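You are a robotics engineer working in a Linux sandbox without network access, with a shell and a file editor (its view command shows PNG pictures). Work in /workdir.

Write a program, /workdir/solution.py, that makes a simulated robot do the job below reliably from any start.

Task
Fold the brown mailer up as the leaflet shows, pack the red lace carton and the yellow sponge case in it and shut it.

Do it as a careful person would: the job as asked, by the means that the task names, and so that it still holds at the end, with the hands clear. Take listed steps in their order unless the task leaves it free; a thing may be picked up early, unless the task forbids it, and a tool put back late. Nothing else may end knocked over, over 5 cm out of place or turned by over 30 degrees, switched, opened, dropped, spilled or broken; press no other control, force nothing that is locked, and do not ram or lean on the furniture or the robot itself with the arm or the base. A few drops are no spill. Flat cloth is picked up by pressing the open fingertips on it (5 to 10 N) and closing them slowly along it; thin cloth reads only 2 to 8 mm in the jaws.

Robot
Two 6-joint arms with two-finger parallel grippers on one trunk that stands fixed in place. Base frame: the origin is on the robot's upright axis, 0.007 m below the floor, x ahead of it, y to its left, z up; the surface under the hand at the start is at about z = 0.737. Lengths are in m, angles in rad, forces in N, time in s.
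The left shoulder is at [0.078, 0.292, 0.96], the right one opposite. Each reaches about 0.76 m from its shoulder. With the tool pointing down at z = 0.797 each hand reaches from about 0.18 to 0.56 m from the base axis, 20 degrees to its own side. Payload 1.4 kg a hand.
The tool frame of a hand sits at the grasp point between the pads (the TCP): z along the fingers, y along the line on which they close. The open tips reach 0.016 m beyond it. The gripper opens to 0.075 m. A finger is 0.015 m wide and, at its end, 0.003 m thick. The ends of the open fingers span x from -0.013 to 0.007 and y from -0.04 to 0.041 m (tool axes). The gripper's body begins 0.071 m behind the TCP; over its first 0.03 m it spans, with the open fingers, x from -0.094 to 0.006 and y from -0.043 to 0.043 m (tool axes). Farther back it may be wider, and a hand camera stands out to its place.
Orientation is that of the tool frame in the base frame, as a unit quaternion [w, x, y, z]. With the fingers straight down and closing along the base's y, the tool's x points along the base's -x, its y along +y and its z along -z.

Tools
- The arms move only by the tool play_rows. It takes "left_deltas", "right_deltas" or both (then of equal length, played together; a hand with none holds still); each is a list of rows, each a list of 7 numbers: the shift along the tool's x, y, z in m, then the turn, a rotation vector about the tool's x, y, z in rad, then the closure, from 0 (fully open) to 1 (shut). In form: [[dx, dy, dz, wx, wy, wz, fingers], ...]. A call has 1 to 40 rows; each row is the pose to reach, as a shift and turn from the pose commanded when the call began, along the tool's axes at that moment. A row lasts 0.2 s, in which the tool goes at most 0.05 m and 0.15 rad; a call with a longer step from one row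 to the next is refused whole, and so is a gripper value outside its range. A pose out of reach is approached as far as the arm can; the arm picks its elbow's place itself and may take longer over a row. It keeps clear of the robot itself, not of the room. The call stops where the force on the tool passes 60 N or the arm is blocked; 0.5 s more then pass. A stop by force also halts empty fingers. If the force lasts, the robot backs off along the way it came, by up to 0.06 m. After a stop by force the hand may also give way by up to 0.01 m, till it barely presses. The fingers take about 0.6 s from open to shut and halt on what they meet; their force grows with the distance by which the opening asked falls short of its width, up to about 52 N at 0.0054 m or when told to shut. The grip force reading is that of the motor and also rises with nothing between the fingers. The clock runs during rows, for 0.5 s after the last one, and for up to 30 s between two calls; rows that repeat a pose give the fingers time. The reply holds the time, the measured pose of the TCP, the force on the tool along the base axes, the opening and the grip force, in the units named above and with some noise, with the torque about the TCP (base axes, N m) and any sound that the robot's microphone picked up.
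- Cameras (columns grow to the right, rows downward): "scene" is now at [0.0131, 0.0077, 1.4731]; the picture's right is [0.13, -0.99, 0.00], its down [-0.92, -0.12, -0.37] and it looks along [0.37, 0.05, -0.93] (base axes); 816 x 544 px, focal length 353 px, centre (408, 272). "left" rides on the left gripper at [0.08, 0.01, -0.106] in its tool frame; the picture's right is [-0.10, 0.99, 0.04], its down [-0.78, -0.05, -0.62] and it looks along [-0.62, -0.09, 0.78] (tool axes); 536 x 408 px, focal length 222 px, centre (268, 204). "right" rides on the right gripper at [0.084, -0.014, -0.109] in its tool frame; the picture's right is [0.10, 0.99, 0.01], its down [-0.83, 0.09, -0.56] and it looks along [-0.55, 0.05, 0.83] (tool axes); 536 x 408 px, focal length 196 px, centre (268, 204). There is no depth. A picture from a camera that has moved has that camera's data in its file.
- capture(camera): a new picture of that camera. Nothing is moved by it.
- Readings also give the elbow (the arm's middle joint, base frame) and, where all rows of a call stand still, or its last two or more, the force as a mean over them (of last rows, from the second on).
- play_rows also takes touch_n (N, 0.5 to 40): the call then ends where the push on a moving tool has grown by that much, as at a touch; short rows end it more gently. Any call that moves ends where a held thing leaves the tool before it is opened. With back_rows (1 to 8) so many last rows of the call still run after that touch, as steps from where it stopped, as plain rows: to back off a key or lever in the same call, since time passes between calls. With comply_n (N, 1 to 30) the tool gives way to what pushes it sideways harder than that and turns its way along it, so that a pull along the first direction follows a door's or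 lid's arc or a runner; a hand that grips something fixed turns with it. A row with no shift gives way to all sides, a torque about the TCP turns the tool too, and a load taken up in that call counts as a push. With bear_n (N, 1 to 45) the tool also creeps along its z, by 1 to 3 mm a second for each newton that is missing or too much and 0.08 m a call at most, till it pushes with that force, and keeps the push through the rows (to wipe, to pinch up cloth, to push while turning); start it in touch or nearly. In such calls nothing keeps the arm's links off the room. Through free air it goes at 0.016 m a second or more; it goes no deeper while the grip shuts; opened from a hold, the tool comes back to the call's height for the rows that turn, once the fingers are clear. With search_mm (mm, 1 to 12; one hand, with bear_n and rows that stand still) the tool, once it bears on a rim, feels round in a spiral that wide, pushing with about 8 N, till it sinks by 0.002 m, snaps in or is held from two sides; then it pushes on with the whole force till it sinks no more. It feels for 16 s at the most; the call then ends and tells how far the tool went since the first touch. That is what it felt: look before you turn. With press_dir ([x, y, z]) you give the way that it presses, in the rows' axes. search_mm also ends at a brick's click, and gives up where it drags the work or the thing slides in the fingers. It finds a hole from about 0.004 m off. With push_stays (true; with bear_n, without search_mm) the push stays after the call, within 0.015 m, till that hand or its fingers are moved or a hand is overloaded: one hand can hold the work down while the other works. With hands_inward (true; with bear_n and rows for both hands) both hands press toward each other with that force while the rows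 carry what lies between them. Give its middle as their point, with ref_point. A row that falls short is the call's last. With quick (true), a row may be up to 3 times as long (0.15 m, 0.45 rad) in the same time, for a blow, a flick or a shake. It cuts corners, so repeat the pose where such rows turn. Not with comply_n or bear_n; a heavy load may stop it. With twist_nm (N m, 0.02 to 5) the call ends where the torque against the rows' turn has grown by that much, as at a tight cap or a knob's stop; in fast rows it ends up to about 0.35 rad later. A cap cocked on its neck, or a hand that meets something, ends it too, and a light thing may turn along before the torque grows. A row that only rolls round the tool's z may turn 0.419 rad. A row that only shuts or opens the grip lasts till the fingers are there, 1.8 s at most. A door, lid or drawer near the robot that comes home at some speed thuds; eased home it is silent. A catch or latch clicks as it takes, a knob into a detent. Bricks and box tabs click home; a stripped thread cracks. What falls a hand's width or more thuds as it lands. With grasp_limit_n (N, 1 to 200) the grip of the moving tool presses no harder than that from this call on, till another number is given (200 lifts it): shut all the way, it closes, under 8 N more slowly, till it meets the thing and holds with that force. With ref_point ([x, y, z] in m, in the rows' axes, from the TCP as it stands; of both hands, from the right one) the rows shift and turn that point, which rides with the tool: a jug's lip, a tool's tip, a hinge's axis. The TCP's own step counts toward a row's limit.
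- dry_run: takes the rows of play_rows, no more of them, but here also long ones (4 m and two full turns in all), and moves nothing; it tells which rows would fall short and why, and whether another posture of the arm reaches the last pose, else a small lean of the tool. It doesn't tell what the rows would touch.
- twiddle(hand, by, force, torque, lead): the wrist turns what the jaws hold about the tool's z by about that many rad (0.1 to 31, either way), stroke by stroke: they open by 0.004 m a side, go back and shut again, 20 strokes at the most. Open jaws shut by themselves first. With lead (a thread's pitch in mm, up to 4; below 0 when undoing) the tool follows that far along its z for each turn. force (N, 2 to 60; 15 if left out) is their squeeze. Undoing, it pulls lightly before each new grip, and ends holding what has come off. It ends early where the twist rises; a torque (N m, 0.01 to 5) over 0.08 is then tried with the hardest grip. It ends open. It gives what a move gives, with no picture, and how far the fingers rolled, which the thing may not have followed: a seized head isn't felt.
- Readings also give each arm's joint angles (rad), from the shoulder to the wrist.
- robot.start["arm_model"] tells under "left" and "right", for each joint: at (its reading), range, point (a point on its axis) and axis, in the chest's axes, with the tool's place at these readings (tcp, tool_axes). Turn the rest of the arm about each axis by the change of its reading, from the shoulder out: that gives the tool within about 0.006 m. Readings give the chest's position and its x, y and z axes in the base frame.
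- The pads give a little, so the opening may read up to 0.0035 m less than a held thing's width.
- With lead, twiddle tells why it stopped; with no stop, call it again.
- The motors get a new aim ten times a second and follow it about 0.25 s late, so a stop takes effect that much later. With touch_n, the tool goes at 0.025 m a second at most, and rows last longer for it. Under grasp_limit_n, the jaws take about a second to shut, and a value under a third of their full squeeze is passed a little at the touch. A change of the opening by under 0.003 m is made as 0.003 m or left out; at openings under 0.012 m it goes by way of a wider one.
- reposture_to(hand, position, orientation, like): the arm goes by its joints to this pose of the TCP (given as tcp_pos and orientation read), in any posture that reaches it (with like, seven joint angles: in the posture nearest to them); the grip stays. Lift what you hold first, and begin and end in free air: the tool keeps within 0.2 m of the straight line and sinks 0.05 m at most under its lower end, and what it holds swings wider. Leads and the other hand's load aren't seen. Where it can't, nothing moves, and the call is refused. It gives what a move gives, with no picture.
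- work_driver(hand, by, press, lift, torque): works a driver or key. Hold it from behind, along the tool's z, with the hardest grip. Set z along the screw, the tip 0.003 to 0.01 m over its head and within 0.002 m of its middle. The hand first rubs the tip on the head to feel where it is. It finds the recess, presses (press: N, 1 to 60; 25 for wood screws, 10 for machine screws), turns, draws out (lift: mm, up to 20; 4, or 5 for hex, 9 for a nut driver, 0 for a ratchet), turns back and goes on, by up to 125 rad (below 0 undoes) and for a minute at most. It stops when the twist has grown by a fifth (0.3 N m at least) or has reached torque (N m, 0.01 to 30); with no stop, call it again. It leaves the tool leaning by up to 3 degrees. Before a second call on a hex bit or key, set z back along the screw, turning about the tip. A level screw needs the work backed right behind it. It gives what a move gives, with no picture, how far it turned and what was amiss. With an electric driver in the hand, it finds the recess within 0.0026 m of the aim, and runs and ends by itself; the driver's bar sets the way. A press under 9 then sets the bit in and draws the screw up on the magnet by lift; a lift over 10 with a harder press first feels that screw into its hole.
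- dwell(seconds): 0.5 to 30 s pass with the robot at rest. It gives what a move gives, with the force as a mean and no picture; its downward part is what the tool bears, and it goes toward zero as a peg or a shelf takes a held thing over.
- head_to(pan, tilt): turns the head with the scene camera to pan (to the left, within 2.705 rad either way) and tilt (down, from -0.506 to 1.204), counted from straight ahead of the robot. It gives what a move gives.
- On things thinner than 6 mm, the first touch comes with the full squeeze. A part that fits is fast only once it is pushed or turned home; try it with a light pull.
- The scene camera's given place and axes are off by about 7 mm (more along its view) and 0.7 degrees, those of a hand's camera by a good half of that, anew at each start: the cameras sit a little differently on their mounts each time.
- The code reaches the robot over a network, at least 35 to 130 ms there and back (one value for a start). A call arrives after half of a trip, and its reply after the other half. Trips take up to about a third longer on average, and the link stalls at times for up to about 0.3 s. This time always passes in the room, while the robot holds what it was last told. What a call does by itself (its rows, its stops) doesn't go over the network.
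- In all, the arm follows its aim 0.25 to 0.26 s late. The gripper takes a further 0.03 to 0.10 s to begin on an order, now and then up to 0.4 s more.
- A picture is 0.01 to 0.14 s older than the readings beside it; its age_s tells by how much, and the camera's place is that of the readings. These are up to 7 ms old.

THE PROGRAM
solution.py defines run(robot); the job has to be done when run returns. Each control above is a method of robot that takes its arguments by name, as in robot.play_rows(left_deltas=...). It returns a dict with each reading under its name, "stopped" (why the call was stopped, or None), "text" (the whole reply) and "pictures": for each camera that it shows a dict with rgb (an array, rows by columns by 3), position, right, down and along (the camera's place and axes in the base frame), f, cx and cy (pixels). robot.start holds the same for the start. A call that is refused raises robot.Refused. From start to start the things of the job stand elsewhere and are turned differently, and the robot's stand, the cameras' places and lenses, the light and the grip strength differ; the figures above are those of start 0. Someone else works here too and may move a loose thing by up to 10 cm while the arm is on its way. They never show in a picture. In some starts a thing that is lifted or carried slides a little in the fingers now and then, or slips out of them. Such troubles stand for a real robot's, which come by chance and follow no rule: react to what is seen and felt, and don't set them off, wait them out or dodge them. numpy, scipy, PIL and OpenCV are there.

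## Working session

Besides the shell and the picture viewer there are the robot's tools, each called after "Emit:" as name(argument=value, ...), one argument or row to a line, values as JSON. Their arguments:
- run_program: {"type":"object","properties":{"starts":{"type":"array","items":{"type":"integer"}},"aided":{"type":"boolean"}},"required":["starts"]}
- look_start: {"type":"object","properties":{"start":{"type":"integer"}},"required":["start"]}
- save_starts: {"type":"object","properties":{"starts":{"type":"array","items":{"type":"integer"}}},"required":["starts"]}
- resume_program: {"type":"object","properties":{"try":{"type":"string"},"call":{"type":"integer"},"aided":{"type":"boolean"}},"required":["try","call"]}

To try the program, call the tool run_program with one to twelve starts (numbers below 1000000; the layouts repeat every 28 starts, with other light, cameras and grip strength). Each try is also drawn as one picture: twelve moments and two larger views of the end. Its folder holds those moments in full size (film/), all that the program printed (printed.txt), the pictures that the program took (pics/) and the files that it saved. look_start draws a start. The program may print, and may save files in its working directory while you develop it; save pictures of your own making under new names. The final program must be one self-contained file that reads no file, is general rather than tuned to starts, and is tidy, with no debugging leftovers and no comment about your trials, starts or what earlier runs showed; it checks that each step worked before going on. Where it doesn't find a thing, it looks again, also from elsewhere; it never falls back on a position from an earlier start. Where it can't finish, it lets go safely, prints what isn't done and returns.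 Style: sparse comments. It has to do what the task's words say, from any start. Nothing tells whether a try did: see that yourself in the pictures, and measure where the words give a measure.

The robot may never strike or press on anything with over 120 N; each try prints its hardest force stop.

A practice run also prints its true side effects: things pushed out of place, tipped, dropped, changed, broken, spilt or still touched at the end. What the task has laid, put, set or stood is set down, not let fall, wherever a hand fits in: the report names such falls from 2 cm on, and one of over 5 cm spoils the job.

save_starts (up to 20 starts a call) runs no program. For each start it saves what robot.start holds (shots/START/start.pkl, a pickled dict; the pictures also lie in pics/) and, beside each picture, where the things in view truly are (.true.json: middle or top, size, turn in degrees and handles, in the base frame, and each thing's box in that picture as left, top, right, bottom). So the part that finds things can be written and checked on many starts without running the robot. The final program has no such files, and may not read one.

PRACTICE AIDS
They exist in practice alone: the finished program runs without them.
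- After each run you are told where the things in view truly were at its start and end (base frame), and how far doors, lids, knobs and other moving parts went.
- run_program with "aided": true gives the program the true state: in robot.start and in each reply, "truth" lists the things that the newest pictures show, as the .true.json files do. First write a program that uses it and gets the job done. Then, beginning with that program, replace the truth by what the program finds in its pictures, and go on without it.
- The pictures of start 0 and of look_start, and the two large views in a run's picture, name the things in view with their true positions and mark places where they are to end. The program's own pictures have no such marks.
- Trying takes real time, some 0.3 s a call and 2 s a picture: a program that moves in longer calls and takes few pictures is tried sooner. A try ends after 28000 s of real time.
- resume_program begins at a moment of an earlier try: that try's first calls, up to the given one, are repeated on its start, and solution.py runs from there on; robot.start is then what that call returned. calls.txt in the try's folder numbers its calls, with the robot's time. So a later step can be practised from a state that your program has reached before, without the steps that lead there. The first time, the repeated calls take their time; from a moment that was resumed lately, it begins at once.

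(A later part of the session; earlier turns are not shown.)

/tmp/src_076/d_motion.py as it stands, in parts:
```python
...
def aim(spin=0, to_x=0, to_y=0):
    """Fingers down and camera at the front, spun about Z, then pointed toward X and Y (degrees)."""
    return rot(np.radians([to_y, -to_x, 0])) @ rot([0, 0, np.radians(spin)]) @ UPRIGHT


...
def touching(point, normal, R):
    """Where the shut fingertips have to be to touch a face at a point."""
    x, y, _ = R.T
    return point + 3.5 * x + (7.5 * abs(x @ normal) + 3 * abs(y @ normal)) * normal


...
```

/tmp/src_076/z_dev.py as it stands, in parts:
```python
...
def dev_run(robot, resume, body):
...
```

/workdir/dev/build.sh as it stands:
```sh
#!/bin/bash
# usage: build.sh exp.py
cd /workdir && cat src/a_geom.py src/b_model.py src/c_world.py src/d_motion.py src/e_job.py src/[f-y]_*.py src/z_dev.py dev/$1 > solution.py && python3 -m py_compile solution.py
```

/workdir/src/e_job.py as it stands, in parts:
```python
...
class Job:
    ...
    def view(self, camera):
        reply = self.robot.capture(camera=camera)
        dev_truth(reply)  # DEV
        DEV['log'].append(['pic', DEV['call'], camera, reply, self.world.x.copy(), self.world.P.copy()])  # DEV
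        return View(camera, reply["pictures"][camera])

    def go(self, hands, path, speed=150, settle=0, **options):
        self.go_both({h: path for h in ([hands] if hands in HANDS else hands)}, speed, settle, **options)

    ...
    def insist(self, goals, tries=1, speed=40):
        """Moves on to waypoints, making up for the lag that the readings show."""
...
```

```bash
cd /workdir && cat src/a_geom.py src/b_model.py
```

```text
"""Folds the mailer, packs the carton and the case in it and shuts it.

Lengths are in mm; poses are 4x4 matrices. The box frame has its origin on the
table under the middle of the mailer's floor, X to the right, Y toward the lid.
"""
import re

import cv2
import numpy as np
from scipy.ndimage import map_coordinates
from scipy.optimize import least_squares
from scipy.spatial.transform import Rotation

HANDS = ("left", "right")
SIDE = {"left": -1, "right": 1}
OTHER = {"left": "right", "right": "left"}
MAX_OPENING = 75.0
ITEMS = {"carton": (46, 110, 18), "case": (48, 96, 18)}


class Failed(Exception):
    pass


def sind(a):
    return np.sin(np.radians(a))


def cosd(a):
    return np.cos(np.radians(a))


def unit(v):
    return v / np.maximum(np.linalg.norm(v, axis=-1, keepdims=True), 1e-9)


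def rot(v):
    return cv2.Rodrigues(np.array(v, float))[0]


def rotvec(R):
    return Rotation.from_matrix(R).as_rotvec()


def pose(p=(0, 0, 0), R=np.eye(3)):
    T = np.eye(4)
    T[:3, :3], T[:3, 3] = R, p
    return T


def inv(T):
    return pose(-T[:3, 3] @ T[:3, :3], T[:3, :3].T)


def apply(T, points):
    return np.asarray(points, float) @ T[:3, :3].T + T[:3, 3]


def planar(x, y, z, yaw):
    return pose((x, y, z), rot([0, 0, np.radians(yaw)]))


def nudged(T, twist):
    """T shifted and turned about its own origin, along the outer axes."""
    return pose(T[:3, 3] + twist[:3], rot(twist[3:]) @ T[:3, :3])


def between(A, B):
    return np.r_[B[:3, 3] - A[:3, 3], rotvec(B[:3, :3] @ A[:3, :3].T)]


# ---------------------------------------------------------------- the arms

WRIST_TO_TCP = np.array([44.0, 0, 166.2])
TIP = pose((0, 0, 16.0))
PALM = (6, 0, -82)
JOINT_STIFFNESS = 1000 * np.array([270, 400, 400, 25, 18, 14])
JOINT_RANGE = np.array([[-2.583, 3.019], [-1.536, 2.059], [0.45, 3.054],
                        [-1.536, 1.536], [0.035, 3.107], [-2.059, 2.059]])


def joints_for(hand, T):
    """Joint angles for a TCP pose, with the arm stretched where it is too far."""
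    s, R = SIDE[hand], T[:3, :3]
    w = T[:3, 3] - R @ WRIST_TO_TCP - [60, -300 * s, 960]
    azimuth = np.arctan2(w[1], w[0])
    A = rot([0, 0, -azimuth]) @ R
    swing, pitch = -np.arcsin(A[1, 2]), np.arctan2(A[0, 2], A[2, 2]) % (2 * np.pi)
    B = rot([-swing, 0, 0]) @ rot([0, -pitch, 0]) @ A
    r = np.hypot(w[0], w[1]) - 20 - 74.1 * np.sin(pitch)
    z = w[2] - 74.1 * np.cos(pitch)
    upper, fore = 264.0, np.hypot(60, 245)
    c = (r * r + z * z - upper ** 2 - fore ** 2) / (2 * upper * fore)
    bend = np.arccos(np.clip(c, -1, 1))
    shoulder = np.arctan2(r, z) - np.arctan2(fore * np.sin(bend), upper + fore * np.cos(bend))
    elbow = bend + np.arctan2(60, 245)
    return np.array([s * azimuth, shoulder, elbow, pitch - shoulder - elbow,
                     np.pi / 2 + s * swing, s * np.arctan2(B[1, 0], B[0, 0])])


def joint_margin(q):
    return min((q - JOINT_RANGE[:, 0]).min(), (JOINT_RANGE[:, 1] - q).min())


def chain(hand, q):
    """The TCP pose, and a point on and the direction of each joint's axis."""
    s = SIDE[hand]
    R = rot([0, 0, s * q[0]])
    points = [np.array([60, -300.0 * s, 960])]
    axes = [np.array([0, 0, 1.0 * s])] + [R[:, 1]] * 3
    points.append(points[0] + 20 * R[:, 0])
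    for angle, link in zip(q[1:4], ([0, 0, 264], [-60, 0, 245], [0, 0, 74.1])):
        R = R @ rot([0, angle, 0])
        points.append(points[-1] + R @ link)
    axes.append(s * R[:, 0])
    R = R @ rot([s * (q[4] - np.pi / 2), 0, 0]) @ rot([0, 0, s * q[5]])
    axes.append(s * R[:, 2])
    return pose(points[-1] + R @ WRIST_TO_TCP, R), np.array(points + points[-1:]), np.array(axes)


def within_reach(hand, T):
    """The TCP pose itself or, near a joint's limit, one that leans a little about the fingertips."""
    q = joints_for(hand, T)
    if joint_margin(q) > 0.04:
        return T
    bounds = JOINT_RANGE.T + [[0.04], [-0.04]]
    fit = least_squares(lambda q: between(chain(hand, q)[0] @ TIP, T @ TIP) * [1, 1, 1, 20, 20, 20],
                        np.clip(q, *bounds), bounds=bounds)
    print('  LEAN', hand, q, np.degrees(np.linalg.norm(fit.fun) / 20).round()) if np.linalg.norm(fit.fun) > 1 else 0  # DEV
    if np.linalg.norm(fit.fun) > 6:
        raise Failed(f"a pose is out of the {hand} arm's reach")
    return chain(hand, fit.x)[0]


def error_basis(hand, q):
    """Columns: what one standard deviation of each flaw of the arm does to the TCP."""
    T, points, axes = chain(hand, q)
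    tcp, along = T[:3, 3], T[:3, 2]

    def turns(a, p):
        return np.hstack([np.cross(a, tcp - p), a])

    def shifts(a):
        return np.hstack([a, 0 * a])

    centres = np.array([points[0], points[1:3].mean(0), points[2:4].mean(0), points[4],
                        points[4] + 10 * along, points[4] + 80 * along])
    weights = np.outer([0, 1.3, 0.85, 0.46, 0.35, 0.75], [0, 0, -9.81e-3])
    load = np.array([np.cross(centres[j:] - points[j], weights[j:]).sum(0) @ axes[j]
                     for j in range(6)])
    J = turns(axes, points)
    travel = q - [0.5, 0.6, 1.6, 0.8, 1.57, 0]
    return np.vstack([J * np.c_[[0.01, 0.01, 0.012, 0.03, 0.025, 0.03]],
                      (J * np.c_[load * [0, 0.0005, 0.002, 0.01, 0.03, 0]])[1:5],
                      J * np.c_[0.004 * travel],
                      0.01 * turns(np.eye(3)[:2], points[0]),
                      5 * shifts(np.eye(3)),
                      1.5 * shifts(unit(np.diff(points[1:5], axis=0)))]).T


ARM_FLAWS = 24


def give(hand, tip, force, contact=(0, 0, 0)):
    """The twist by which a command has to lie beyond the fingertips for the hand to push with a force."""
    _, points, axes = chain(hand, joints_for(hand, within_reach(hand, tip @ inv(TIP))))
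    torques = np.cross(axes, apply(tip, contact) - points) @ force
    return torques / JOINT_STIFFNESS @ np.hstack([np.cross(axes, tip[:3, 3] - points), axes])


# ---------------------------------------------------------------- the mailer

HALF_THICKNESS = 1.5


def mirrored(half):
    return half + [(-x, y) for x, y in reversed(half)]


def make_panels():
    """name: (parent, point on the crease, crease axis, outline in the flat blank)."""
    panels = {
        "floor": (None, (0, 0), (1, 0), mirrored([(108.3, 66.5), (108.3, -66.5)])),
        "front": ("floor", (0, -66.5), (-1, 0),
                  mirrored([(105, -66.5), (105, -129.5), (10, -129.5), (5, -121)])),
        "back": ("floor", (0, 66.5), (1, 0), mirrored([(105, 129.5), (105, 66.5)])),
        "lid": ("back", (0, 129.5), (1, 0), mirrored([(97, 259.2), (97, 129.5)])),
        "tuck": ("lid", (0, 259.2), (1, 0), mirrored([(75, 316), (87, 311), (92.5, 298), (93.2, 259.2)])),
    }
    ear = [(105, 127.2), (143, 124.3), (168, 111.3), (168, 74), (164, 70), (105, 70)]
    wing = [(97, 251.8), (151.9, 232.6), (151.8, 186.5), (143, 170), (134, 156), (125, 145.5),
            (116, 137.5), (107, 132.5), (97, 131.5)]
    for hand, s in SIDE.items():
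        for name, parent, x, outline in (
                ("front ear", "front", 105, [(x, -y) for x, y in reversed(ear)]),
                ("back ear", "back", 105, ear),
                ("wing", "lid", 97, wing),
                ("outer", "floor", 108.3, [(108.3, 68), (171.3, 68), (171.3, -68), (108.3, -68)]),
                ("top", hand + " outer", 171.3, [(171.3, 63.5), (178.1, 63.5), (178.1, -63.5), (171.3, -63.5)]),
                ("inner", hand + " top", 178.1, [(178.1, 63.5), (240, 60.5), (240, 48), (243, 46), (243, 24),
                                                 (240, 22), (240, -22), (243, -24), (243, -46), (240, -48),
                                                 (240, -60.5), (178.1, -63.5)])):
            panels[f"{hand} {name}"] = (parent, (s * x, 0), (0, -s), [(s * x, y) for x, y in outline][::s])
    return {name: (parent, np.array([*point, HALF_THICKNESS]), np.array([*axis, 0.0]),
                   np.array([(x, y, HALF_THICKNESS) for x, y in outline]))
            for name, (parent, point, axis, outline) in panels.items()}


PANELS = make_panels()
NAMES = list(PANELS)
CREASES = NAMES[1:]


def panel_poses(folds):
    poses = {None: np.eye(4)}
    for name, (parent, point, axis, _) in PANELS.items():
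        R = rot(axis * np.radians(folds.get(name, 0)))
        poses[name] = poses[parent] @ pose(point - R @ point, R)
    return np.array([poses[name] for name in NAMES])


def panel_pose(name, folds):
    return panel_poses(folds)[NAMES.index(name)]


def make_edge_samples(spacing=5):
    panel, points, tangents = [], [], []
    for i, name in enumerate(NAMES):
        outline = PANELS[name][3]
        for a, b in zip(outline, np.roll(outline, -1, 0)):
            length = np.linalg.norm(b - a)
            if length > 8:
                for u in np.linspace(3, length - 3, int(length / spacing)):
                    panel.append(i)
                    points.append(a + u * unit(b - a))
                    tangents.append(unit(b - a))
    return np.array(panel), np.array(points), np.array(tangents)


def hangs_on(name, crease):
    return name is not None and (name == crease or hangs_on(PANELS[name][0], crease))


EDGE_PANEL, EDGE_POINT, EDGE_TANGENT = make_edge_samples()
CARRIES = np.array([[hangs_on(name, crease) for crease in CREASES] for name in NAMES])


def in_polygon(outline, xy):
    a, b = outline[None, :, :2], np.roll(outline, -1, 0)[None, :, :2]
    x, y = xy[:, None, 0], xy[:, None, 1]
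    spans = (a[..., 1] > y) != (b[..., 1] > y)
    at = a[..., 0] + (y - a[..., 1]) * (b[..., 0] - a[..., 0]) / (b[..., 1] - a[..., 1] + 1e-12)
    return (spans & (x < at)).sum(1) % 2 == 1


def first_hit(poses, eye, points):
    """Distance along each ray from the eye through a point to the nearest panel, and that panel."""
    depth, which = np.full(len(points), np.inf), np.full(len(points), -1)
    rays = unit(points - eye)
    for i, (name, T) in enumerate(zip(NAMES, poses)):
        origin, d = apply(inv(T), eye), rays @ T[:3, :3]
        t = (HALF_THICKNESS - origin[2]) / (d[:, 2] + 1e-12)
        hit = (t > 0) & (t < depth) & in_polygon(PANELS[name][3], origin + t[:, None] * d)
        depth[hit], which[hit] = t[hit], i
    return depth, which
```

```bash
cd /workdir && cat src/c_world.py; cat dev/x_res.py dev/sum dev/lg dev/cl.py
```

```text
# ---------------------------------------------------------------- seeing

def camera_reading(picture):
    R = np.stack([picture[k] for k in ("right", "down", "along")], 1)
    return pose(1000 * np.array(picture["position"]), Rotation.from_matrix(R).as_matrix())


def sample(image, uv):
    return map_coordinates(image, [uv[..., 1], uv[..., 0]], order=1, mode="nearest")


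def filled(shape, polygons):
    mask = np.zeros(shape, np.float32)
    for corners in polygons:
        cv2.fillPoly(mask, [np.round(16 * np.clip(corners, -9999, 9999)).astype(np.int32)], 1, shift=4)
    return mask


class View:
    def __init__(self, camera, picture):
        self.camera, self.reading = camera, camera_reading(picture)
        self.f, self.centre = picture["f"], np.array([picture["cx"], picture["cy"]]) - 0.5
        self.rgb = np.asarray(picture["rgb"])
        self.size = np.array(self.rgb.shape[1::-1])
        self.red = cv2.GaussianBlur(self.rgb[..., 0].astype(np.float32), (0, 0), 0.6)
        logs = np.log(cv2.GaussianBlur(self.rgb.astype(np.float32), (0, 0), 0.8) + 3)
        self.warmth, self.blueness = logs[..., 0] - logs[..., 1], logs[..., 2] - logs[..., 1]

    def project(self, C, points):
        d = (points - C[:3, 3]) @ C[:3, :3]
        return self.centre + self.f * d[..., :2] / np.maximum(d[..., 2:], 1e-3)

    def shows(self, uv, margin=5):
        return ((uv > margin) & (uv < self.size - 1 - margin)).all(-1)


class Plan:
    """A square grid on the XY plane of a frame, as a camera at C sees it."""

    def __init__(self, view, C, frame, half, cell):
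        self.frame, self.half, self.cell = frame, half, cell
        self.eye = apply(inv(frame), C[:3, 3])
        X, Y = np.meshgrid(*[np.arange(-half, half + 1, cell)] * 2)
        self.points = apply(frame, np.stack([X, Y, 0 * X], -1))
        self.uv = np.clip(view.project(C, self.points), -9, 9999).astype(np.float32)

    def lay(self, image):
        return cv2.remap(image.astype(np.float32), self.uv, None, cv2.INTER_LINEAR)

    def cells(self, points):
        rays = apply(inv(self.frame), points) - self.eye
        return (self.eye[:2] - rays[:, :2] * self.eye[2] / rays[:, 2:] + self.half) / self.cell

    def cover(self, polygons):
        return filled(self.uv.shape[:2], map(self.cells, polygons))


class World:
    """One Gaussian belief about the flaws of arms and cameras, the mailer's place and its folds."""

    LENS = {"scene": np.arange(0, 6), "left": np.arange(6, 12), "right": np.arange(12, 18)}
    ARM = {"left": 18 + np.arange(ARM_FLAWS), "right": 18 + ARM_FLAWS + np.arange(ARM_FLAWS)}
    PLACE = 18 + 2 * ARM_FLAWS + np.arange(4)
    FOLD = PLACE[-1] + 1 + np.arange(len(CREASES))
    PLAY = FOLD[-1] + 1 + np.arange(6)

    def __init__(self, start):
        self.mount = {h: inv(tcp_reading(start, h)) @ camera_reading(start["pictures"][h]) for h in HANDS}
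        self.x = np.zeros(self.PLAY[-1] + 1)
        self.P = np.eye(len(self.x))
        self.reset(self.LENS["scene"], 0, [5, 5, 8, 0.008, 0.008, 0.008])
        for h in HANDS:
            self.reset(self.LENS[h], 0, [3, 3, 6, 0.005, 0.005, 0.005])
        self.reset(self.PLACE, [380, 0, 732, -90], [100, 100, 8, 30])
        self.reset(self.FOLD, 0, 0.05)
        self.hues, self.top, self.item_width = {}, None, 0

    def reset(self, index, value, spread):
        self.x[index] = value
        self.P[index, :] = self.P[:, index] = 0
        self.P[index, index] = np.square(spread)

    def expect(self, crease, angle, spread):
        self.reset(self.FOLD[CREASES.index(crease)], angle, spread)

    def loosen(self, shift, turn):
        self.P[self.PLACE, self.PLACE] += np.square([shift, shift, 0, turn])
        self.P[self.FOLD, self.FOLD] += 1

    @property
    def box(self):
        return planar(*self.x[self.PLACE])

    @property
    def folds(self):
        return dict(zip(CREASES, self.x[self.FOLD]))

    def true_tcp(self, hand, T):
        return nudged(T, error_basis(hand, joints_for(hand, T)) @ self.x[self.ARM[hand]])

    def command_for(self, hand, wanted):
        T = wanted
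        for _ in range(3):
            T = nudged(T, between(self.true_tcp(hand, T), wanted))
        return within_reach(hand, T)

    def camera(self, view):
        """The camera's true pose, and its derivative (a twist about the lens) by the belief."""
        name, J = view.camera, np.zeros((6, len(self.x)))
        C = view.reading
        if name in HANDS:
            T = C @ inv(self.mount[name])
            J[:, self.ARM[name]] = error_basis(name, joints_for(name, T))
            J[:, self.PLAY] = np.eye(6)
            C = nudged(T, J @ self.x) @ self.mount[name]
            J[:3] += np.cross(J[3:].T, C[:3, 3] - T[:3, 3]).T
        e = self.x[self.LENS[name]]
        J[:, self.LENS[name]] = np.kron(np.eye(2), C[:3, :3])
        return C @ pose(e[:3], rot(e[3:])), J

    def outline(self, view, C):
        """Visible points of the mailer's silhouette: panel, place, pixel and outward normal."""
        poses = self.box @ panel_poses(self.folds)
        R, eye = poses[EDGE_PANEL, :3, :3], C[:3, 3]
        points = np.einsum("nij,nj->ni", R, EDGE_POINT) + poses[EDGE_PANEL, :3, 3]
        tangents = np.einsum("nij,nj->ni", R, EDGE_TANGENT)
        across = unit(np.cross(points - eye, tangents))
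        across *= np.sign((across * np.cross(R[:, :, 2], tangents)).sum(1))[:, None]
        points += HALF_THICKNESS * np.sign((across * R[:, :, 2]).sum(1))[:, None] * R[:, :, 2]
        uv = view.project(C, points)
        t = unit(view.project(C, points + tangents) - uv)
        normals = np.c_[-t[:, 1], t[:, 0]]
        gain = ((view.project(C, points + across) - uv) * normals).sum(1)
        normals *= np.sign(gain)[:, None]
        keep = view.shows(uv)
        for pixels in (1, 4):
            beside = points + across * pixels / np.maximum(abs(gain), 0.05)[:, None]
            keep[keep] = first_hit(poses, eye, beside[keep])[1] < 0
        return EDGE_PANEL[keep], points[keep], uv[keep], normals[keep]

    def slopes(self, view, C, J_camera, panel, points, normals):
        """How far each edge point moves across its edge in the picture, by the belief."""
        uv = view.project(C, points)
        g = np.stack([((view.project(C, points + 0.1 * e) - uv) * normals).sum(1) * 10 for e in np.eye(3)], 1)
        J = -np.hstack([g, np.cross(points - C[:3, 3], g)]) @ J_camera
        J[:, self.PLACE] = np.c_[g, np.radians(np.cross(points - self.box[:3, 3], g)[:, 2])]
        for k, T in enumerate((self.box @ panel_poses(self.folds))[1:]):
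            _, point, axis, _ = PANELS[CREASES[k]]
            moment = np.cross(points - apply(T, point), g) @ T[:3, :3] @ axis
            J[:, self.FOLD[k]] = np.radians(moment) * CARRIES[panel, k]
        return J

    def find_edges(self, view, uv, normals, reach):
        """Offset of the best step from card to table along each normal, and where there is one."""
        card, table, _ = self.hues[view.camera]
        steps = np.arange(-np.ceil(reach.max()) - 3, np.ceil(reach.max()) + 3.01, 0.5)
        line = uv[:, None] + normals[:, None] * steps[:, None]
        share = (sample(view.warmth, line) - table) / (card - table)
        red = sample(view.red, line)
        offsets = steps[6:-6]
        drop = red[:, 5:-7] - red[:, 7:-5]
        score = drop * (share[:, :-12] > 0.72) * (share[:, 12:] < 0.33) * (red[:, 2:-10] > 1.15 * red[:, 10:-2])
        score = score * np.maximum(1 - 0.5 * (offsets / reach[:, None]) ** 2, 0) * (abs(offsets) <= reach[:, None])
        best = score.argmax(1)
        near = np.maximum(drop, 0) ** 2 * (abs(offsets - offsets[best][:, None]) <= 1.5)
        return near @ offsets / (near.sum(1) + 1e-9), score.max(1) > 2

    def observe(self, view, rounds=9):
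        """Fits the belief to a picture; gives the number of edge points that then agree."""
        self.reset(self.PLAY, 0, [0.6, 0.6, 0.5, 0.002, 0.002, 0.002])
        x0, information = self.x.copy(), np.linalg.inv(self.P)
        for k in range(rounds):
            C, J_camera = self.camera(view)
            panel, points, uv, normals = self.outline(view, C)
            if len(uv) < 15:
                self.x = x0
                return 0
            J = self.slopes(view, C, J_camera, panel, points, normals)
            spread = np.sqrt(np.einsum("ni,ni->n", J @ self.P, J))
            reach = np.clip(3 * spread, 0, 40) * 0.65 ** max(k - 1, 0) + 2.5
            offset, found = self.find_edges(view, uv, normals, reach)
            scale = np.maximum(reach / 3.5, 0.8)
            weight = found / (1 + (offset / scale) ** 2) / 1.2 ** 2
            H = information + J.T @ (J * weight[:, None])
            self.x = self.x + np.linalg.solve(H, J.T @ (weight * offset) - information @ (self.x - x0))
        self.P = np.linalg.inv(H)
        agree = found & (abs(offset) < 1.5)
        dev_seen(self, view, uv, agree)  # DEV
        return int(agree.sum())

    def surfaces(self, view):
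        """Which pixels show card and which the table's top."""
        if view.camera not in self.hues:
            level = view.warmth - np.percentile(view.warmth[view.red > 25], 6)
            return (level > 0.23) & (level < 0.75), level < 0.12
        card, table, blueness = self.hues[view.camera]
        share = (view.warmth - table) / (card - table)
        card = (share > 0.72) & (share < 1.7) & (abs(view.blueness - blueness + 0.07) < 0.24)
        return card & self.over_table(view), share < 0.3

    def over_table(self, view):
        """Which pixels look toward the table's top."""
        if self.top is None:
            return True
        C, (plan, top) = self.camera(view)[0], self.top
        u, v = np.meshgrid(*map(np.arange, view.size))
        rays = np.c_[(np.c_[u.ravel(), v.ravel()] - view.centre) / view.f, np.ones(u.size)]
        points = apply(C, 1000 * rays)
        return ((sample(top, plan.cells(points)) > 0) & (points[:, 2] < C[2, 3])).reshape(u.shape)

    def see_table(self, view):
        """Plans of the table's top: what shows of it, what the mailer covers, and all of it."""
        plan = self.plan(view, 560)
        cover = cv2.dilate(np.uint8(plan.cover(self.polygons())), np.ones((7, 7)))
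        bare = cv2.morphologyEx(np.uint8(plan.lay(self.surfaces(view)[1]) > 0.3), cv2.MORPH_OPEN, np.ones((5, 5)))
        parts = cv2.connectedComponents(bare | np.uint8(cover & (plan.points[..., 0] > self.box[0, 3])))[1]
        hull = cv2.convexHull(cv2.findNonZero(bare * (parts == parts[len(parts) // 2, len(parts) // 2 + 5])))
        self.top = plan, cv2.fillPoly(0 * bare, [hull], 1)
        return bare, cover, *self.top

    def plan(self, view, half, cell=4, height=0):
        x, y, z, _ = self.x[self.PLACE]
        return Plan(view, self.camera(view)[0], pose((x, y, z + height)), half, cell)

    def polygons(self, change=0, folds=()):
        poses = planar(*self.x[self.PLACE] + change) @ panel_poses(dict(self.folds, **dict(folds)))
        return [apply(T, PANELS[name][3]) for name, T in zip(NAMES, poses)]

    def search(self, view, reach, turn, folds=()):
        """The change of place with which the mailer best covers the card in view, and how well."""
        wide, near = self.plan(view, 440 + reach), self.plan(view, 440)
        card, table = (wide.lay(mask) for mask in self.surfaces(view))
        best = (-np.inf, None)
        for angle in range(-turn, turn + 1, 3):
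            cover = near.cover(self.polygons([0, 0, 0, angle], folds))
            rim = cv2.dilate(cover, np.ones((15, 15))) - cover
            scores = cv2.matchTemplate(card - table, cover, cv2.TM_CCORR) - cv2.matchTemplate(card, rim, cv2.TM_CCORR)
            _, score, _, corner = cv2.minMaxLoc(scores / cover.sum())
            if score > best[0]:
                best = score, np.array([*(wide.cell * np.array(corner) - reach), 0, angle])
        return best

    def likeliest(self, view, guesses):
        """Which set of folds best covers the card in view; earlier ones win where it is close."""
        C, (card, table) = self.camera(view)[0], self.surfaces(view)
        scores = []
        for folds in guesses:
            cover = filled(card.shape, [view.project(C, corners) for corners in self.polygons(0, folds)]) > 0
            scores.append(int(card[cover].sum()) - int(table[cover].sum()) - 3 * len(scores) - 15 * bool(scores))
        return guesses[np.argmax(scores)]

    def learn_hues(self, view, change):
        plan = self.plan(view, 600)
        cover = plan.cover(self.polygons(change))
        card, table = (plan.lay(mask) > 0.9 for mask in self.surfaces(view))
        card, table = card & (cover > 0), table & (cv2.dilate(cover, np.ones((15, 15))) > cover)
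        warmth, blueness = plan.lay(view.warmth), plan.lay(view.blueness)
        self.hues[view.camera] = np.median(warmth[card]), np.median(warmth[table]), np.median(blueness[card])

    def free_place(self, view, wanted):
        """The place nearest to the wanted one to which the mailer can slide on free table."""
        place, poses = self.x[self.PLACE], panel_poses(self.folds)
        bare, cover, plan, top = self.see_table(view)
        free = np.uint8((bare >= top) | (cover > 0)
                        | (cv2.erode(top, np.ones((9, 9))) == 0) & (plan.points[..., 0] < place[0]))
        room, support = (plan.cell * cv2.distanceTransform(m, cv2.DIST_L2, 3).clip(0, 99) for m in (free, top))
        room = np.where(plan.points[..., 0] > place[0] + 200, np.minimum(room, support), room)
        edge = (np.einsum("nij,nj->ni", poses[EDGE_PANEL, :3, :3], EDGE_POINT) + poses[EDGE_PANEL, :3, 3])[::3]
        edge[:, 2] = 0
        feet = np.array([(-90, -66, 0), (90, -66, 0)])

        def cost(goal):
            swept = np.vstack([apply(planar(*place + share * (goal - place)), edge) for share in (0.25, 0.5, 0.75, 1)])
            clearance = sample(room, plan.cells(swept)).min()
            ledge = sample(support, plan.cells(apply(planar(*goal), feet))).min()
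            return (np.sum(((goal - wanted) / [20, 45, np.inf, 6]) ** 2)
                    + (max(25 - clearance, 0) / 3) ** 2 + (max(32 - ledge, 0) / 4) ** 2)

        self.dev = plan, room, support  # DEV
        return min((np.array([x, y, place[2], wanted[3] + turn]) for x in wanted[0] + np.arange(-64, 41, 8)
                    for y in wanted[1] + np.arange(-105, 106, 15) for turn in (-10, -5, 0, 5, 10)), key=cost)

    def find_item(self, view, item, frame, reach):
        """The item's frame, if it lies flat on the given frame's plane within reach of its origin."""
        card, table, blueness = self.hues[view.camera]
        share = (view.warmth - table) / (card - table)
        mask = colour = view.blueness < blueness - 0.45 if item == "case" else (share > 1.8) & (view.red > 30)
        if item == "carton":
            bright = (view.red > 1.45 * np.median(np.append(view.red[share < 0.2], 60))) & (share > 0.3)
            mask = colour | (bright | (view.red > 240)) & (view.blueness > blueness + 0.1)
        plan = Plan(view, self.camera(view)[0], frame @ pose((0, 0, 12)), reach + 70, 2)
        blobs, colour = np.uint8((plan.lay(mask) > 0.5) & (plan.points[..., 0] > 150)), plan.lay(colour)
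        blobs = cv2.morphologyEx(blobs, cv2.MORPH_CLOSE, np.ones((5, 5)))
        blobs = cv2.morphologyEx(blobs, cv2.MORPH_OPEN, np.ones((5, 5)))
        self.dev = []  # DEV
        best = (1, None)
        for blob in cv2.findContours(blobs, cv2.RETR_EXTERNAL, cv2.CHAIN_APPROX_SIMPLE)[0]:
            centre, size, turn = cv2.minAreaRect(blob)
            coloured = colour[filled(colour.shape, [blob[:, 0]]) > 0].mean()
            misfit = np.linalg.norm((np.sort(size) * plan.cell - ITEMS[item][:2] - 3) / [35, 28])
            misfit += (coloured < 0.03) + 0.5 * (item == "carton" and coloured > 0.55)
            if misfit < 1: self.dev.append((round(misfit, 2), round(float(coloured), 2), apply(frame, (*(plan.cell * np.array(centre) - plan.half), 0))[:2]))  # DEV
            if misfit < best[0] and cv2.contourArea(blob) > 0.65 * np.prod(size):
                self.item_width = min(size) * plan.cell
                best = misfit, frame @ planar(*(plan.cell * np.array(centre) - plan.half), 0,
                                              turn + 90 * (size[0] > size[1]))
        return best[1]
def body(j,first=0,last=99):
    for k,(name,f,*a) in list(enumerate(j.steps()))[first:last+1]:
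        print('==',k,name,'after call',DEV['call']); DEV['step']=k
        if not j.attempt(f,*a): print('GAVE UP'); return
    j.park(*HANDS); j.view('scene'); print('DONE')
def run(robot):
    import glob
    t=robot.start['time_s']
    for r,c in RES:
        e=[e for e in pickle.load(open('/workdir/runs/%s/log.pkl'%r,'rb')) if e[0]=='play' and e[1]<=c][-1]
        if np.allclose(e[2]['left_tcp_pos']+e[2]['right_tcp_pos'],robot.start['left_tcp_pos']+robot.start['right_tcp_pos'],atol=0.002): break
    else: raise SystemExit('no match')
    def b(j):
        for k,v in SET.get(r,{}).items(): setattr(j,k,v)
        body(j,*STEPS)
    dev_run(robot,(r,c),b)
#!/usr/bin/env python3
# sum [run] [tail]: one line a start, and the end of those that failed
import sys,glob,re
run=sys.argv[1] if len(sys.argv)>1 and sys.argv[1]!='-' else sorted(glob.glob('/workdir/runs/*'))[-1].split('/')[-1][:3]
n=int(sys.argv[2]) if len(sys.argv)>2 else 6
for d in sorted(glob.glob('/workdir/runs/%s_*'%run),key=lambda d:int(d.split('start')[-1])):
    try: L=open(d+'/log.txt').read().split('\n')
    except OSError: continue
    st=[l for l in L if l.startswith('==')]
    print('#####',d.split('/')[-1],'DONE' if 'DONE' in L else st[-1:] ,' '.join(re.sub(r'\s+',' ',l) for l in L if re.match(r'held',l))[:400])
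    for i,l in enumerate(L):
        if l.startswith(('Traceback','RETRY')):
            for x in L[max(i-n,0):i]: print(x[:330])
            if l.startswith('RETRY'): print(l[:300])
            else: print('  ',' > '.join(re.findall(r', in (\w+)','\n'.join(L[i:]))[2:]),[x for x in L[i:] if x.strip()][-1][:200])
#!/usr/bin/env python3
# lg run_dir_glob first_step [maxlines]: compact log
import sys,glob,re
d=sorted(glob.glob('/workdir/runs/'+(sys.argv[1] if sys.argv[1]!='-' else '*')))[-1]
L=open(d+'/log.txt').read().split('\n'); on=False; n=0; mx=int(sys.argv[3]) if len(sys.argv)>3 else 45
for l in L:
    if l.startswith('== %s '%sys.argv[2]) or l.startswith(sys.argv[2]+' '): on=True
    if not on or not l.strip(): continue
    if not l.startswith('#'):
        l=re.sub(r' ?\b([LR](fe|be|outer|top|inner|wing)|front|back)=(8[3-9]|9[0-5])\b','',l)
    print(l[:210]); n+=1
    if n>=mx: break
import sys,pickle; sys.path.insert(0,'/workdir/dev')
from geo import *
run,h,a,b=sys.argv[1:5]; h={'L':'left','R':'right'}[h]
log=pickle.load(open('/workdir/runs/%s/log.pkl'%run,'rb')); w=World(log[0][3])
for e in log:
    if e[0]=='play' and int(a)<=e[1]<=int(b):
        r=e[2]; w.x=e[5]; f=dev_names(r['truth']); T=sided(h,inv(w.box)@w.true_tcp(h,tcp_reading(r,h))@TIP)
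        v=[f.get(h+' '+n,np.nan) for n in ('outer','top','inner')]
        Ti=panel_pose('right inner',{'right '+n:x for n,x in zip(('outer','top','inner'),np.nan_to_num(v))})
        print(e[1],'op%.0f w%.1f g%.0f'%(e[4][h],1000*r[h+'_width'],r[h+'_gripper_force']),T[:3,3].round(),'F',(w.box[:3,:3].T@r[h+'_contact_force']*(SIDE[h],1,1)).round(),*v,'tab',apply(Ti,(243,0,1.5))[::2].round(1),'lean%.0f'%np.degrees(-T[0,2]),'click'*('click' in r['text']))
```

```bash
cd /workdir && cat dev/tops.py; python3 dev/tops.py 070 | cut -c1-170 | tail -40; grep -n '^==' runs/078_start19/log.txt | sed -n 8,12p; grep -n '^==' runs/078_start9/log.txt | sed -n 7,12p;  grep -n '^==' runs/078_start21/log.txt | sed -n 7,12p
```

```text
import sys,pickle,glob; sys.path.insert(0,'/workdir/dev')
from geo import *
for d in sorted(glob.glob('/workdir/runs/*')):
    if int(d.split('/')[-1][:3])<int(sys.argv[1]): continue
    try: log=pickle.load(open(d+'/log.pkl','rb'))
    except Exception: continue
    if not any(l.startswith('== 8') or l.startswith('== 9') for l in open(d+'/log.txt')): continue
    f={}; seen=set(); out=''
    for e in log:
        if e[0]!='play' or 'truth' not in e[2]: continue
        r=e[2]; f.update(dev_names(r['truth']))
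        for h in HANDS:
            t,i=f.get(h+' top',0),f.get(h+' inner',0)
            if t+i>120 and (h,0) not in seen: seen.add((h,0)); out+=' | %s#%d f%.0f b%.0f fe%.0f be%.0f %.0f/%.0f'%(h[0],e[1],f.get('front',0),f.get('back',0),f.get(h+' front ear',0),f.get(h+' back ear',0),t,i)
            if t+i>178 and e[4][h]==0 and (h,1) not in seen: seen.add((h,1)); out+=' > %.0f/%.0f'%(t,i)
            if t>85 and (h,1) in seen and (h,2) not in seen: seen.add((h,2)); out+=' click#%d'%e[1]
    print(d.split('/')[-1],out)
072_start1  | r#126 f86 b88 fe92 be90 55/93 > 58/122
072_start10  | l#120 f86 b86 fe91 be90 99/47 > 68/112 click#129 | r#140 f88 b86 fe90 be90 99/48 > 68/112 click#179
072_start2  | l#126 f85 b86 fe90 be90 99/48 > 69/111 click#135 | r#146 f88 b86 fe90 be90 99/48 > 69/111 click#155
072_start3  | l#144 f85 b85 fe92 be90 58/88 > 58/122
072_start6  | r#126 f85 b87 fe90 be90 98/49 > 69/111 click#135 | l#146 f88 b87 fe90 be90 99/48 > 70/110 click#155
076_start1  | l#128 f88 b87 fe93 be90 67/80 > 68/112 click#149 | r#160 f88 b88 fe90 be90 98/46 > 70/110 click#171
076_start10  | l#144 f86 b86 fe90 be90 99/46 > 69/111 click#153 | r#164 f88 b86 fe90 be90 99/48 > 69/111 click#173
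076_start2  | l#133 f88 b86 fe90 be90 98/48 > 68/112 click#146 | r#157 f88 b86 fe90 be90 99/45 > 69/111 click#171
076_start3  | l#134 f88 b85 fe93 be90 86/59 > 69/111 click#151 | r#162 f88 b86 fe90 be90 99/48 > 67/113 click#174
077_start11  | l#139 f88 b92 fe90 be90 16/131 > 56/124
077_start12  | l#146 f87 b86 fe92 be90 76/72 > 70/110 click#164 | r#175 f88 b87 fe90 be90 98/50 > 70/110 click#186
077_start14  | l#122 f88 b87 fe91 be90 99/47 > 69/111 click#137 | r#148 f88 b87 fe90 be90 99/45 > 69/111 click#173
077_start15  | l#133 f88 b86 fe90 be90 98/46 > 69/111 click#143 | r#154 f88 b86 fe90 be90 99/49 > 81/100 click#164
077_start16  | l#127 f88 b86 fe92 be90 61/86 > 61/119 click#148 | r#171 f87 b86 fe90 be90 99/51 > 69/111 click#188
077_start17  | r#128 f88 b88 fe90 be90 92/56 > 73/107 click#142 | l#153 f88 b88 fe90 be90 99/49 > 72/108 click#165
077_start7  | l#211 f88 b86 fe90 be90 99/46 > 70/110 click#227 | r#238 f88 b87 fe90 be90 99/49 > 80/100 click#252
077_start9  | l#133 f88 b86 fe77 be90 81/66 > 68/112 click#142
078_start18  | l#128 f88 b87 fe90 be90 99/48 > 70/110 click#138 | r#149 f88 b87 fe90 be90 99/50 > 79/101 click#159
078_start19  | r#133 f87 b86 fe90 be90 98/48 > 69/111 | l#153 f88 b86 fe90 be90 99/44 > 69/111 click#168
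078_start20  | r#133 f90 b88 fe90 be90 99/49 > 74/106 click#146 | l#157 f88 b88 fe90 be90 100/49 > 70/110 click#168
078_start25  | l#128 f86 b87 fe90 be90 99/48 > 69/111 click#138 | r#149 f88 b87 fe90 be90 99/50 > 80/101 click#161
078_start26  | r#134 f88 b86 fe90 be90 98/51 > 77/103 click#148 | l#159 f88 b87 fe90 be90 99/50 > 70/111 click#171
078_start27  | r#128 f88 b86 fe90 be90 99/49 > 69/111 click#147 | l#160 f88 b87 fe90 be90 99/48 > 69/111 click#169
078_start9  | l#128 f87 b87 fe101 be101 157/9 > 86/94 click#177
151:== 7 turn the front ears in after call 112
162:== 8 lock one side wall after call 121
191:== 9 lock the other side wall after call 146
221:== 10 pack the carton after call 172
249:== 11 pack the case after call 194
116:== 6 raise the front wall after call 85
145:== 7 turn the front ears in after call 107
156:== 8 lock one side wall after call 116
116:== 6 raise the front wall after call 85
143:== 7 turn the front ears in after call 107
```

```bash
cd /workdir && python3 dev/cl.py 078_start19 R 133 146; echo; python3 dev/cl.py 078_start19 L 153 172; echo;  python3 dev/cl.py 078_start18 R 149 162
```

```text
133 op34 w31.6 g2 [90. 14. 29.] F [ 4. -3.  5.] 90.3 98.4 47.6 tab [65.2  9.5] lean14 
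134 op12 w9.3 g38 [100.  15.  26.] F [-1. -0.  2.] 90.0 69.1 111.0 tab [102.1   2. ] lean0 
135 op0 w8.6 g58 [102.  14.  25.] F [-4.  1.  2.] 90.0 68.9 111.1 tab [102.   2.] lean1 
136 op13 w12.9 g2 [103.  18.  29.] F [-0.  0.  2.] 89.6 70.2 105.1 tab [96.6  2.2] lean1 
137 op17 w17.0 g1 [104.  22.  27.] F [ 1. -1.  4.] 89.2 75.4 95.5 tab [91.5  2.4] lean0 
138 op0 w12.3 g8 [105.  23.  27.] F [ 2. -1.  2.] 89.9 69.4 106.5 tab [97.3  2.2] lean0 
139 op0 w10.0 g10 [107.  22.  24.] F [ 1. -4. 11.] 90.3 79.9 100.5 tab [102.1   0.8] lean-0 click
140 op0 w9.9 g10 [108.  21.  22.] F [ 0. -3. 17.] 90.3 79.9 100.4 tab [101.9   0.8] lean-0 
141 op0 w10.0 g10 [108.  21.  21.] F [ 2. -4. 21.] 90.4 79.9 100.4 tab [102.    0.7] lean-1 
142 op12 w14.2 g0 [109.  13.  11.] F [ 0. -0. 16.] 89.6 80.5 98.8 tab [100.8   0.8] lean-0 
143 op16 w17.2 g0 [111.  14.   8.] F [ 0. -1. 25.] 89.6 81.1 98.2 tab [100.8   0.7] lean-1 
144 op22 w23.0 g0 [104.   8.  25.] F [ 1. -2. -1.] 89.6 81.1 98.2 tab [100.8   0.7] lean0 
145 op22 w23.0 g0 [105.   8.  25.] F [ 1. -1.  1.] 89.6 81.1 98.2 tab [100.8   0.7] lean-0 
146 op0 w0.0 g44 [216. -11. 109.] F [ 1. -2. -2.] 89.6 81.1 98.2 tab [100.8   0.7] lean-0 

153 op34 w33.7 g1 [90. 14. 30.] F [ 3. -2.  7.] 90.4 99.3 44.3 tab [63.  10.8] lean14 
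154 op12 w12.6 g9 [99. 16. 26.] F [-1.  2.  3.] 89.5 70.8 103.9 tab [95.9  2.2] lean1 
155 op0 w8.7 g42 [101.  16.  26.] F [-0. -2.  1.] 90.0 69.4 110.6 tab [101.9   2. ] lean1 
156 op13 w13.3 g3 [101.  17.  29.] F [-2. -0.  1.] 89.5 71.2 103.1 tab [95.4  2.2] lean1 
157 op17 w17.3 g0 [99. 20. 26.] F [-2. -1.  2.] 89.1 75.7 94.2 tab [90.3  2.6] lean2 
158 op0 w12.1 g7 [101.  21.  26.] F [-0. -3.  4.] 89.6 70.1 105.4 tab [96.8  2.2] lean1 
159 op0 w11.1 g11 [102.  20.  25.] F [ 1. -5. 13.] 89.8 69.6 107.2 tab [98.3  2.1] lean1 
160 op0 w11.0 g10 [103.  20.  23.] F [ 1. -6. 20.] 89.8 69.6 107.4 tab [98.5  2.1] lean1 
161 op0 w10.9 g10 [103.  21.  22.] F [-0. -7. 23.] 89.8 69.7 107.5 tab [98.8  2.1] lean0 
162 op12 w14.0 g9 [105.  17.  16.] F [ 5. -6. 25.] 90.5 69.0 108.2 tab [98.8  2. ] lean0 
163 op17 w15.9 g0 [104.  21.  26.] F [ 1. -0. -2.] 89.7 69.6 106.9 tab [98.   2.1] lean0 
164 op0 w9.0 g15 [103.  20.  25.] F [-1.  1. -0.] 90.0 69.5 110.5 tab [101.9   2. ] lean1 
165 op0 w9.3 g11 [106.  20.  18.] F [-2. -8. 25.] 89.8 81.8 98.6 tab [102.    0.6] lean0 click
166 op0 w9.3 g11 [107.  20.  16.] F [-0. -6. 25.] 90.0 81.8 98.5 tab [101.9   0.6] lean-0 
167 op0 w9.3 g11 [107.  19.  14.] F [ 0. -7. 28.] 90.3 82.6 97.8 tab [102.    0.4] lean-0 
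168 op12 w12.4 g1 [109.  15.   9.] F [-1. -3. 27.] 89.9 91.1 88.2 tab [100.7  -0.5] lean-0 
169 op16 w15.5 g0 [108.  15.   8.] F [ 1. -4. 40.] 89.7 91.2 88.1 tab [100.7  -0.5] lean-0 
170 op22 w21.1 g0 [106.   9.  25.] F [ 3. -4.  2.] 89.6 91.2 88.1 tab [100.7  -0.5] lean0 
171 op22 w21.1 g0 [106.   9.  26.] F [ 2. -2.  2.] 89.6 91.2 88.1 tab [100.7  -0.5] lean0 
172 op0 w0.0 g43 [214.  -0. 110.] F [ 1. -5. -0.] 89.6 91.2 88.1 tab [100.7  -0.5] lean1 

149 op34 w32.2 g2 [93. 12. 26.] F [ 2. -3.  4.] 90.4 99.2 50.3 tab [68.6  7.2] lean14 
150 op12 w12.4 g0 [103.  10.  21.] F [-1.  1. -1.] 89.7 78.2 101.1 tab [100.8   1. ] lean-0 
151 op12 w12.4 g0 [104.  10.  22.] F [-2.  1. -0.] 89.7 78.4 100.8 tab [100.7   1. ] lean-0 
152 op0 w8.4 g56 [104.   9.  22.] F [-2.  4.  1.] 89.7 79.0 101.4 tab [102.1   0.9] lean0 
153 op13 w12.4 g0 [104.  23.  32.] F [-1.  2.  1.] 89.6 79.2 100.0 tab [100.7   0.9] lean0 
154 op17 w17.4 g0 [105.  22.  26.] F [0. 1. 2.] 89.6 79.3 100.0 tab [100.8   0.9] lean0 
155 op0 w9.3 g11 [103.  22.  26.] F [ 1. -1.  3.] 89.7 80.3 100.0 tab [101.9   0.8] lean0 click
156 op0 w9.3 g11 [105.  22.  23.] F [ 1. -5. 13.] 90.0 80.3 100.0 tab [101.9   0.7] lean-0 
157 op0 w9.3 g11 [106.  20.  21.] F [ 1. -3. 12.] 89.9 80.3 100.0 tab [101.9   0.8] lean-0 
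158 op0 w9.3 g10 [106.  20.  19.] F [ 1. -4. 19.] 90.2 80.8 99.5 tab [101.9   0.7] lean-0 
159 op12 w12.1 g0 [106.  17.  15.] F [-0. -1. 25.] 89.6 90.7 88.6 tab [100.7  -0.4] lean-0 
160 op16 w15.8 g0 [107.  16.  11.] F [-6. -4. 25.] 89.5 90.7 88.6 tab [100.7  -0.4] lean-0 
161 op22 w21.7 g0 [106.   7.  25.] F [ 1. -2. -1.] 89.6 90.7 88.6 tab [100.7  -0.4] lean-0 
162 op22 w21.7 g0 [105.   8.  25.] F [ 2. -2.  1.] 89.6 90.7 88.6 tab [100.7  -0.4] lean-0 
```

```bash
cd /workdir && cat dev/x_g.py; cat dev/ed.py; cat > dev/x_g.py <<'EOF'
def run(robot):
    def b(j):
        hand='right'
        R=aim(90,-5); p=touching(np.array([105,0,66.]),np.array([0,0,1.]),R)
        j.go(hand,[((190,-10,110),R,50),(p+(0,0,35),R,50),(p+(0,0,6),R,50)])
        j.insist({hand:(p+(0,0,3),R,50)},2)
        for f in (8,16,24,30,36,42):
            j.go(hand,[(p,R,50,(0,0,-f))],30,3)
        j.go(hand,[(p,R,50),(p+(0,0,35),R,50)],60)
        j.view('scene')
    dev_run(robot,('078_start19',172),b)
EOF
dev/build.sh x_g.py
```

```text
def body(j):
    h='right'; T=j.arms.target(h); up=[0]
    def cl(o,n=1,**k):
        j.arms.slipped=False
        j.carry(h,[(T,up[0],o)],settle=n,**k); r=j.arms.reply
        return '%.0f%s'%(r[h+'_gripper_force'],'s'*j.arms.slipped)
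    DEV['verbose']=False
    for a,o,n in ((75,46.3,4),(75,47.1,4),(75,47.1,0),(62,47.1,1),(56,47.1,1),(54,47.1,1)):
        s=[]; cl(75)
        for k in range(36):
            cl(a,2); s.append(cl(o,n))
        print('>',a,o,n,':',*s)
def run(robot): dev_run(robot, ('078_start18',int(open('/workdir/dev/call').read())), body)
def sub(f,a,b,n=1):
    f='/workdir/src/'+[x for x in __import__('os').listdir('/workdir/src') if x.startswith(f)][0]
    s=open(f).read(); assert s.count(a)==n,(f,a,s.count(a)); open(f,'w').write(s.replace(a,b))
def method(f,name,text):
    import re
    f='/workdir/src/'+[x for x in __import__('os').listdir('/workdir/src') if x.startswith(f)][0]
    s=open(f).read(); i=s.index('    def %s('%name); m=re.search(r'\n\n(    def |    @|\n)',s[i:])
    j=i+m.start()+2 if m else len(s)
    t=text.strip('\n')
    open(f,'w').write(s[:i]+(t+('\n\n' if m else '\n') if t else '')+s[j:])
```

Emit:
resume_program(
  try="078_start19",
  call=172,
  aided=true,
)

```text
start 19: the program ran to its end; ended at 394 s after 1 calls; force stops 0; side effects: mailer flap is still touched; picture: runs/083_start19/film.png
truly, at the start (base frame, m): brown mailer middle [0.389, 0.043, 0.727], turned -97.0 degrees; red lace carton middle [0.337, 0.441, 0.734], turned -78.0 degrees; brown mailer inside top [0.393, 0.043, 0.728], turned -97.0 degrees; yellow sponge case middle [0.445, -0.331, 0.734], turned -75.0 degrees; brown mailer left front ear middle [0.31, 0.189, 0.727], turned to -0.0 degrees (shut 90.0, open 0.0); brown mailer front wall middle [0.292, 0.056, 0.727], turned to 0.0 degrees (shut 90.0, open 0.0); brown mailer left outer wall middle [0.406, 0.182, 0.727], turned to 0.0 degrees (shut 90.0, open 0.0); brown mailer left wall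 top middle [0.411, 0.217, 0.727], turned to 0.0 degrees (shut 90.0, open 0.0); brown mailer left inner wall middle [0.415, 0.251, 0.727], turned to 0.0 degrees (shut 90.0, open 0.0); brown mailer left back ear middle [0.502, 0.165, 0.727], turned to 0.0 degrees (shut 90.0, open 0.0); brown mailer right inner wall middle [0.363, -0.164, 0.727], turned to 0.0 degrees (shut 90.0, open 0.0); brown mailer back wall middle [0.486, 0.031, 0.727], turned to -0.0 degrees (shut 90.0, open 0.0); brown mailer right front ear middle [0.276, -0.078, 0.727], turned to -0.0 degrees (shut 90.0, open 0.0); brown mailer right wall top middle [0.367, -0.13, 0.727], turned to 0.0 degrees (shut 90.0, open 0.0); brown mailer right outer wall middle [0.372, -0.095, 0.727], turned to 0.0 degrees (shut 90.0, open 0.0); brown mailer left lid wing middle [0.599, 0.139, 0.727], turned to 0.0 degrees (shut 90.0, open 0.0)
truly, at the end (base frame, m): brown mailer middle [0.39, 0.005, 0.727], turned -87.0 degrees; red lace carton middle [0.337, 0.441, 0.734], turned -78.0 degrees; brown mailer inside top [0.394, 0.005, 0.729], turned -87.0 degrees; yellow sponge case middle [0.445, -0.331, 0.734], turned -75.0 degrees; brown mailer right wall top middle [0.395, -0.101, 0.791], turned to 80.3 degrees (shut 90.0, open 0.0); brown mailer right inner wall middle [0.395, -0.097, 0.76], turned to 99.0 degrees (shut 90.0, open 0.0); brown mailer right outer wall middle [0.395, -0.104, 0.759], turned to 89.6 degrees (shut 90.0, open 0.0); brown mailer right lid wing middle [0.464, -0.113, 0.857], turned to 0.0 degrees (shut 90.0, open 0.0); brown mailer right back ear middle [0.432, -0.099, 0.758], turned to 89.6 degrees (shut 90.0, open 0.0); brown mailer right front ear middle [0.358, -0.102, 0.758],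 turned to 89.6 degrees (shut 90.0, open 0.0); brown mailer left lid wing middle [0.453, 0.128, 0.857], turned to 0.1 degrees (shut 90.0, open 0.0); brown mailer left wall top middle [0.385, 0.11, 0.79], turned to 91.2 degrees (shut 90.0, open 0.0); brown mailer lid middle [0.459, 0.008, 0.855], turned to -0.4 degrees (shut 90.0, open 0.0); brown mailer left outer wall middle [0.385, 0.113, 0.759], turned to 89.6 degrees (shut 90.0, open 0.0); brown mailer left inner wall middle [0.385, 0.106, 0.759], turned to 88.1 degrees (shut 90.0, open 0.0); brown mailer left front ear middle [0.348, 0.108, 0.758], turned to 89.6 degrees (shut 90.0, open 0.0)
truly, parts that move: brown mailer left front ear turns from 90 (shut) to 0 (open) degrees: -0 at the start, -31.5 to 148.2 on the way, 89.6 at the end; brown mailer front wall turns from 90 (shut) to 0 (open) degrees: 0 at the start, 0 to 147.8 on the way, 87.4 at the end; brown mailer left outer wall turns from 90 (shut) to 0 (open) degrees: 0 at the start, -0.1 to 90.5 on the way, 89.6 at the end; brown mailer left wall top turns from 90 (shut) to 0 (open) degrees: 0 at the start, 0 to 99.3 on the way, 91.2 at the end; brown mailer left inner wall turns from 90 (shut) to 0 (open) degrees: 0 at the start, 0 to 110.6 on the way, 88.1 at the end; brown mailer left back ear turns from 90 (shut) to 0 (open) degrees: 0 at the start, 0 to 147.8 on the way, 89.6 at the end; brown mailer right inner wall turns from 90 (shut) to 0 (open) degrees: 0 at the start, 0 to 111.1 on the way, 99 at the end; brown mailer back wall turns from 90 (shut) to 0 (open) degrees: -0 at the start, -0.1 to 89.1 on the way, 89.1 at the end
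```

```bash
cd /workdir && cat runs/083_start19/log.txt | cut -c1-250 | grep -v '^ '
```

```text
#173 t394 | R [108,2,88] e[-1,2,16] F[-1,1,0] w50 BOX[0.39,0.005,0.727] -87.0 0  the right forearm leant on something, up to 19 N stopped in row 17 (right hand): the arm was blocked (forearm on something outside); the commanded pose is now the measur
Traceback (most recent call last):
<run_path>.Failed: a move fell short: stopped in row 17 (right hand): the arm was blocked (forearm on something outside); the commanded pose is now the measured one
```

```bash
cd /workdir && cat > dev/x_g.py <<'EOF'
def run(robot):
    def b(j):
        hand='right'
        R=aim(90,-8,25); p=touching(np.array([105,0,66.]),np.array([0,0,1.]),R)
        j.go(hand,[((190,-10,110),R,0),(p+(0,0,35),R,0),(p+(0,0,6),R,0)])
        j.insist({hand:(p+(0,0,3),R,0)},2)
        for f in (8,16,24,30,36,42):
            j.go(hand,[(p,R,0,(0,0,-f))],30,3)
        j.go(hand,[(p,R,0),(p+(0,0,35),R,0)],60)
        j.view('scene')
    dev_run(robot,('078_start19',172),b)
EOF
dev/build.sh x_g.py
```

```text
(no output)
```

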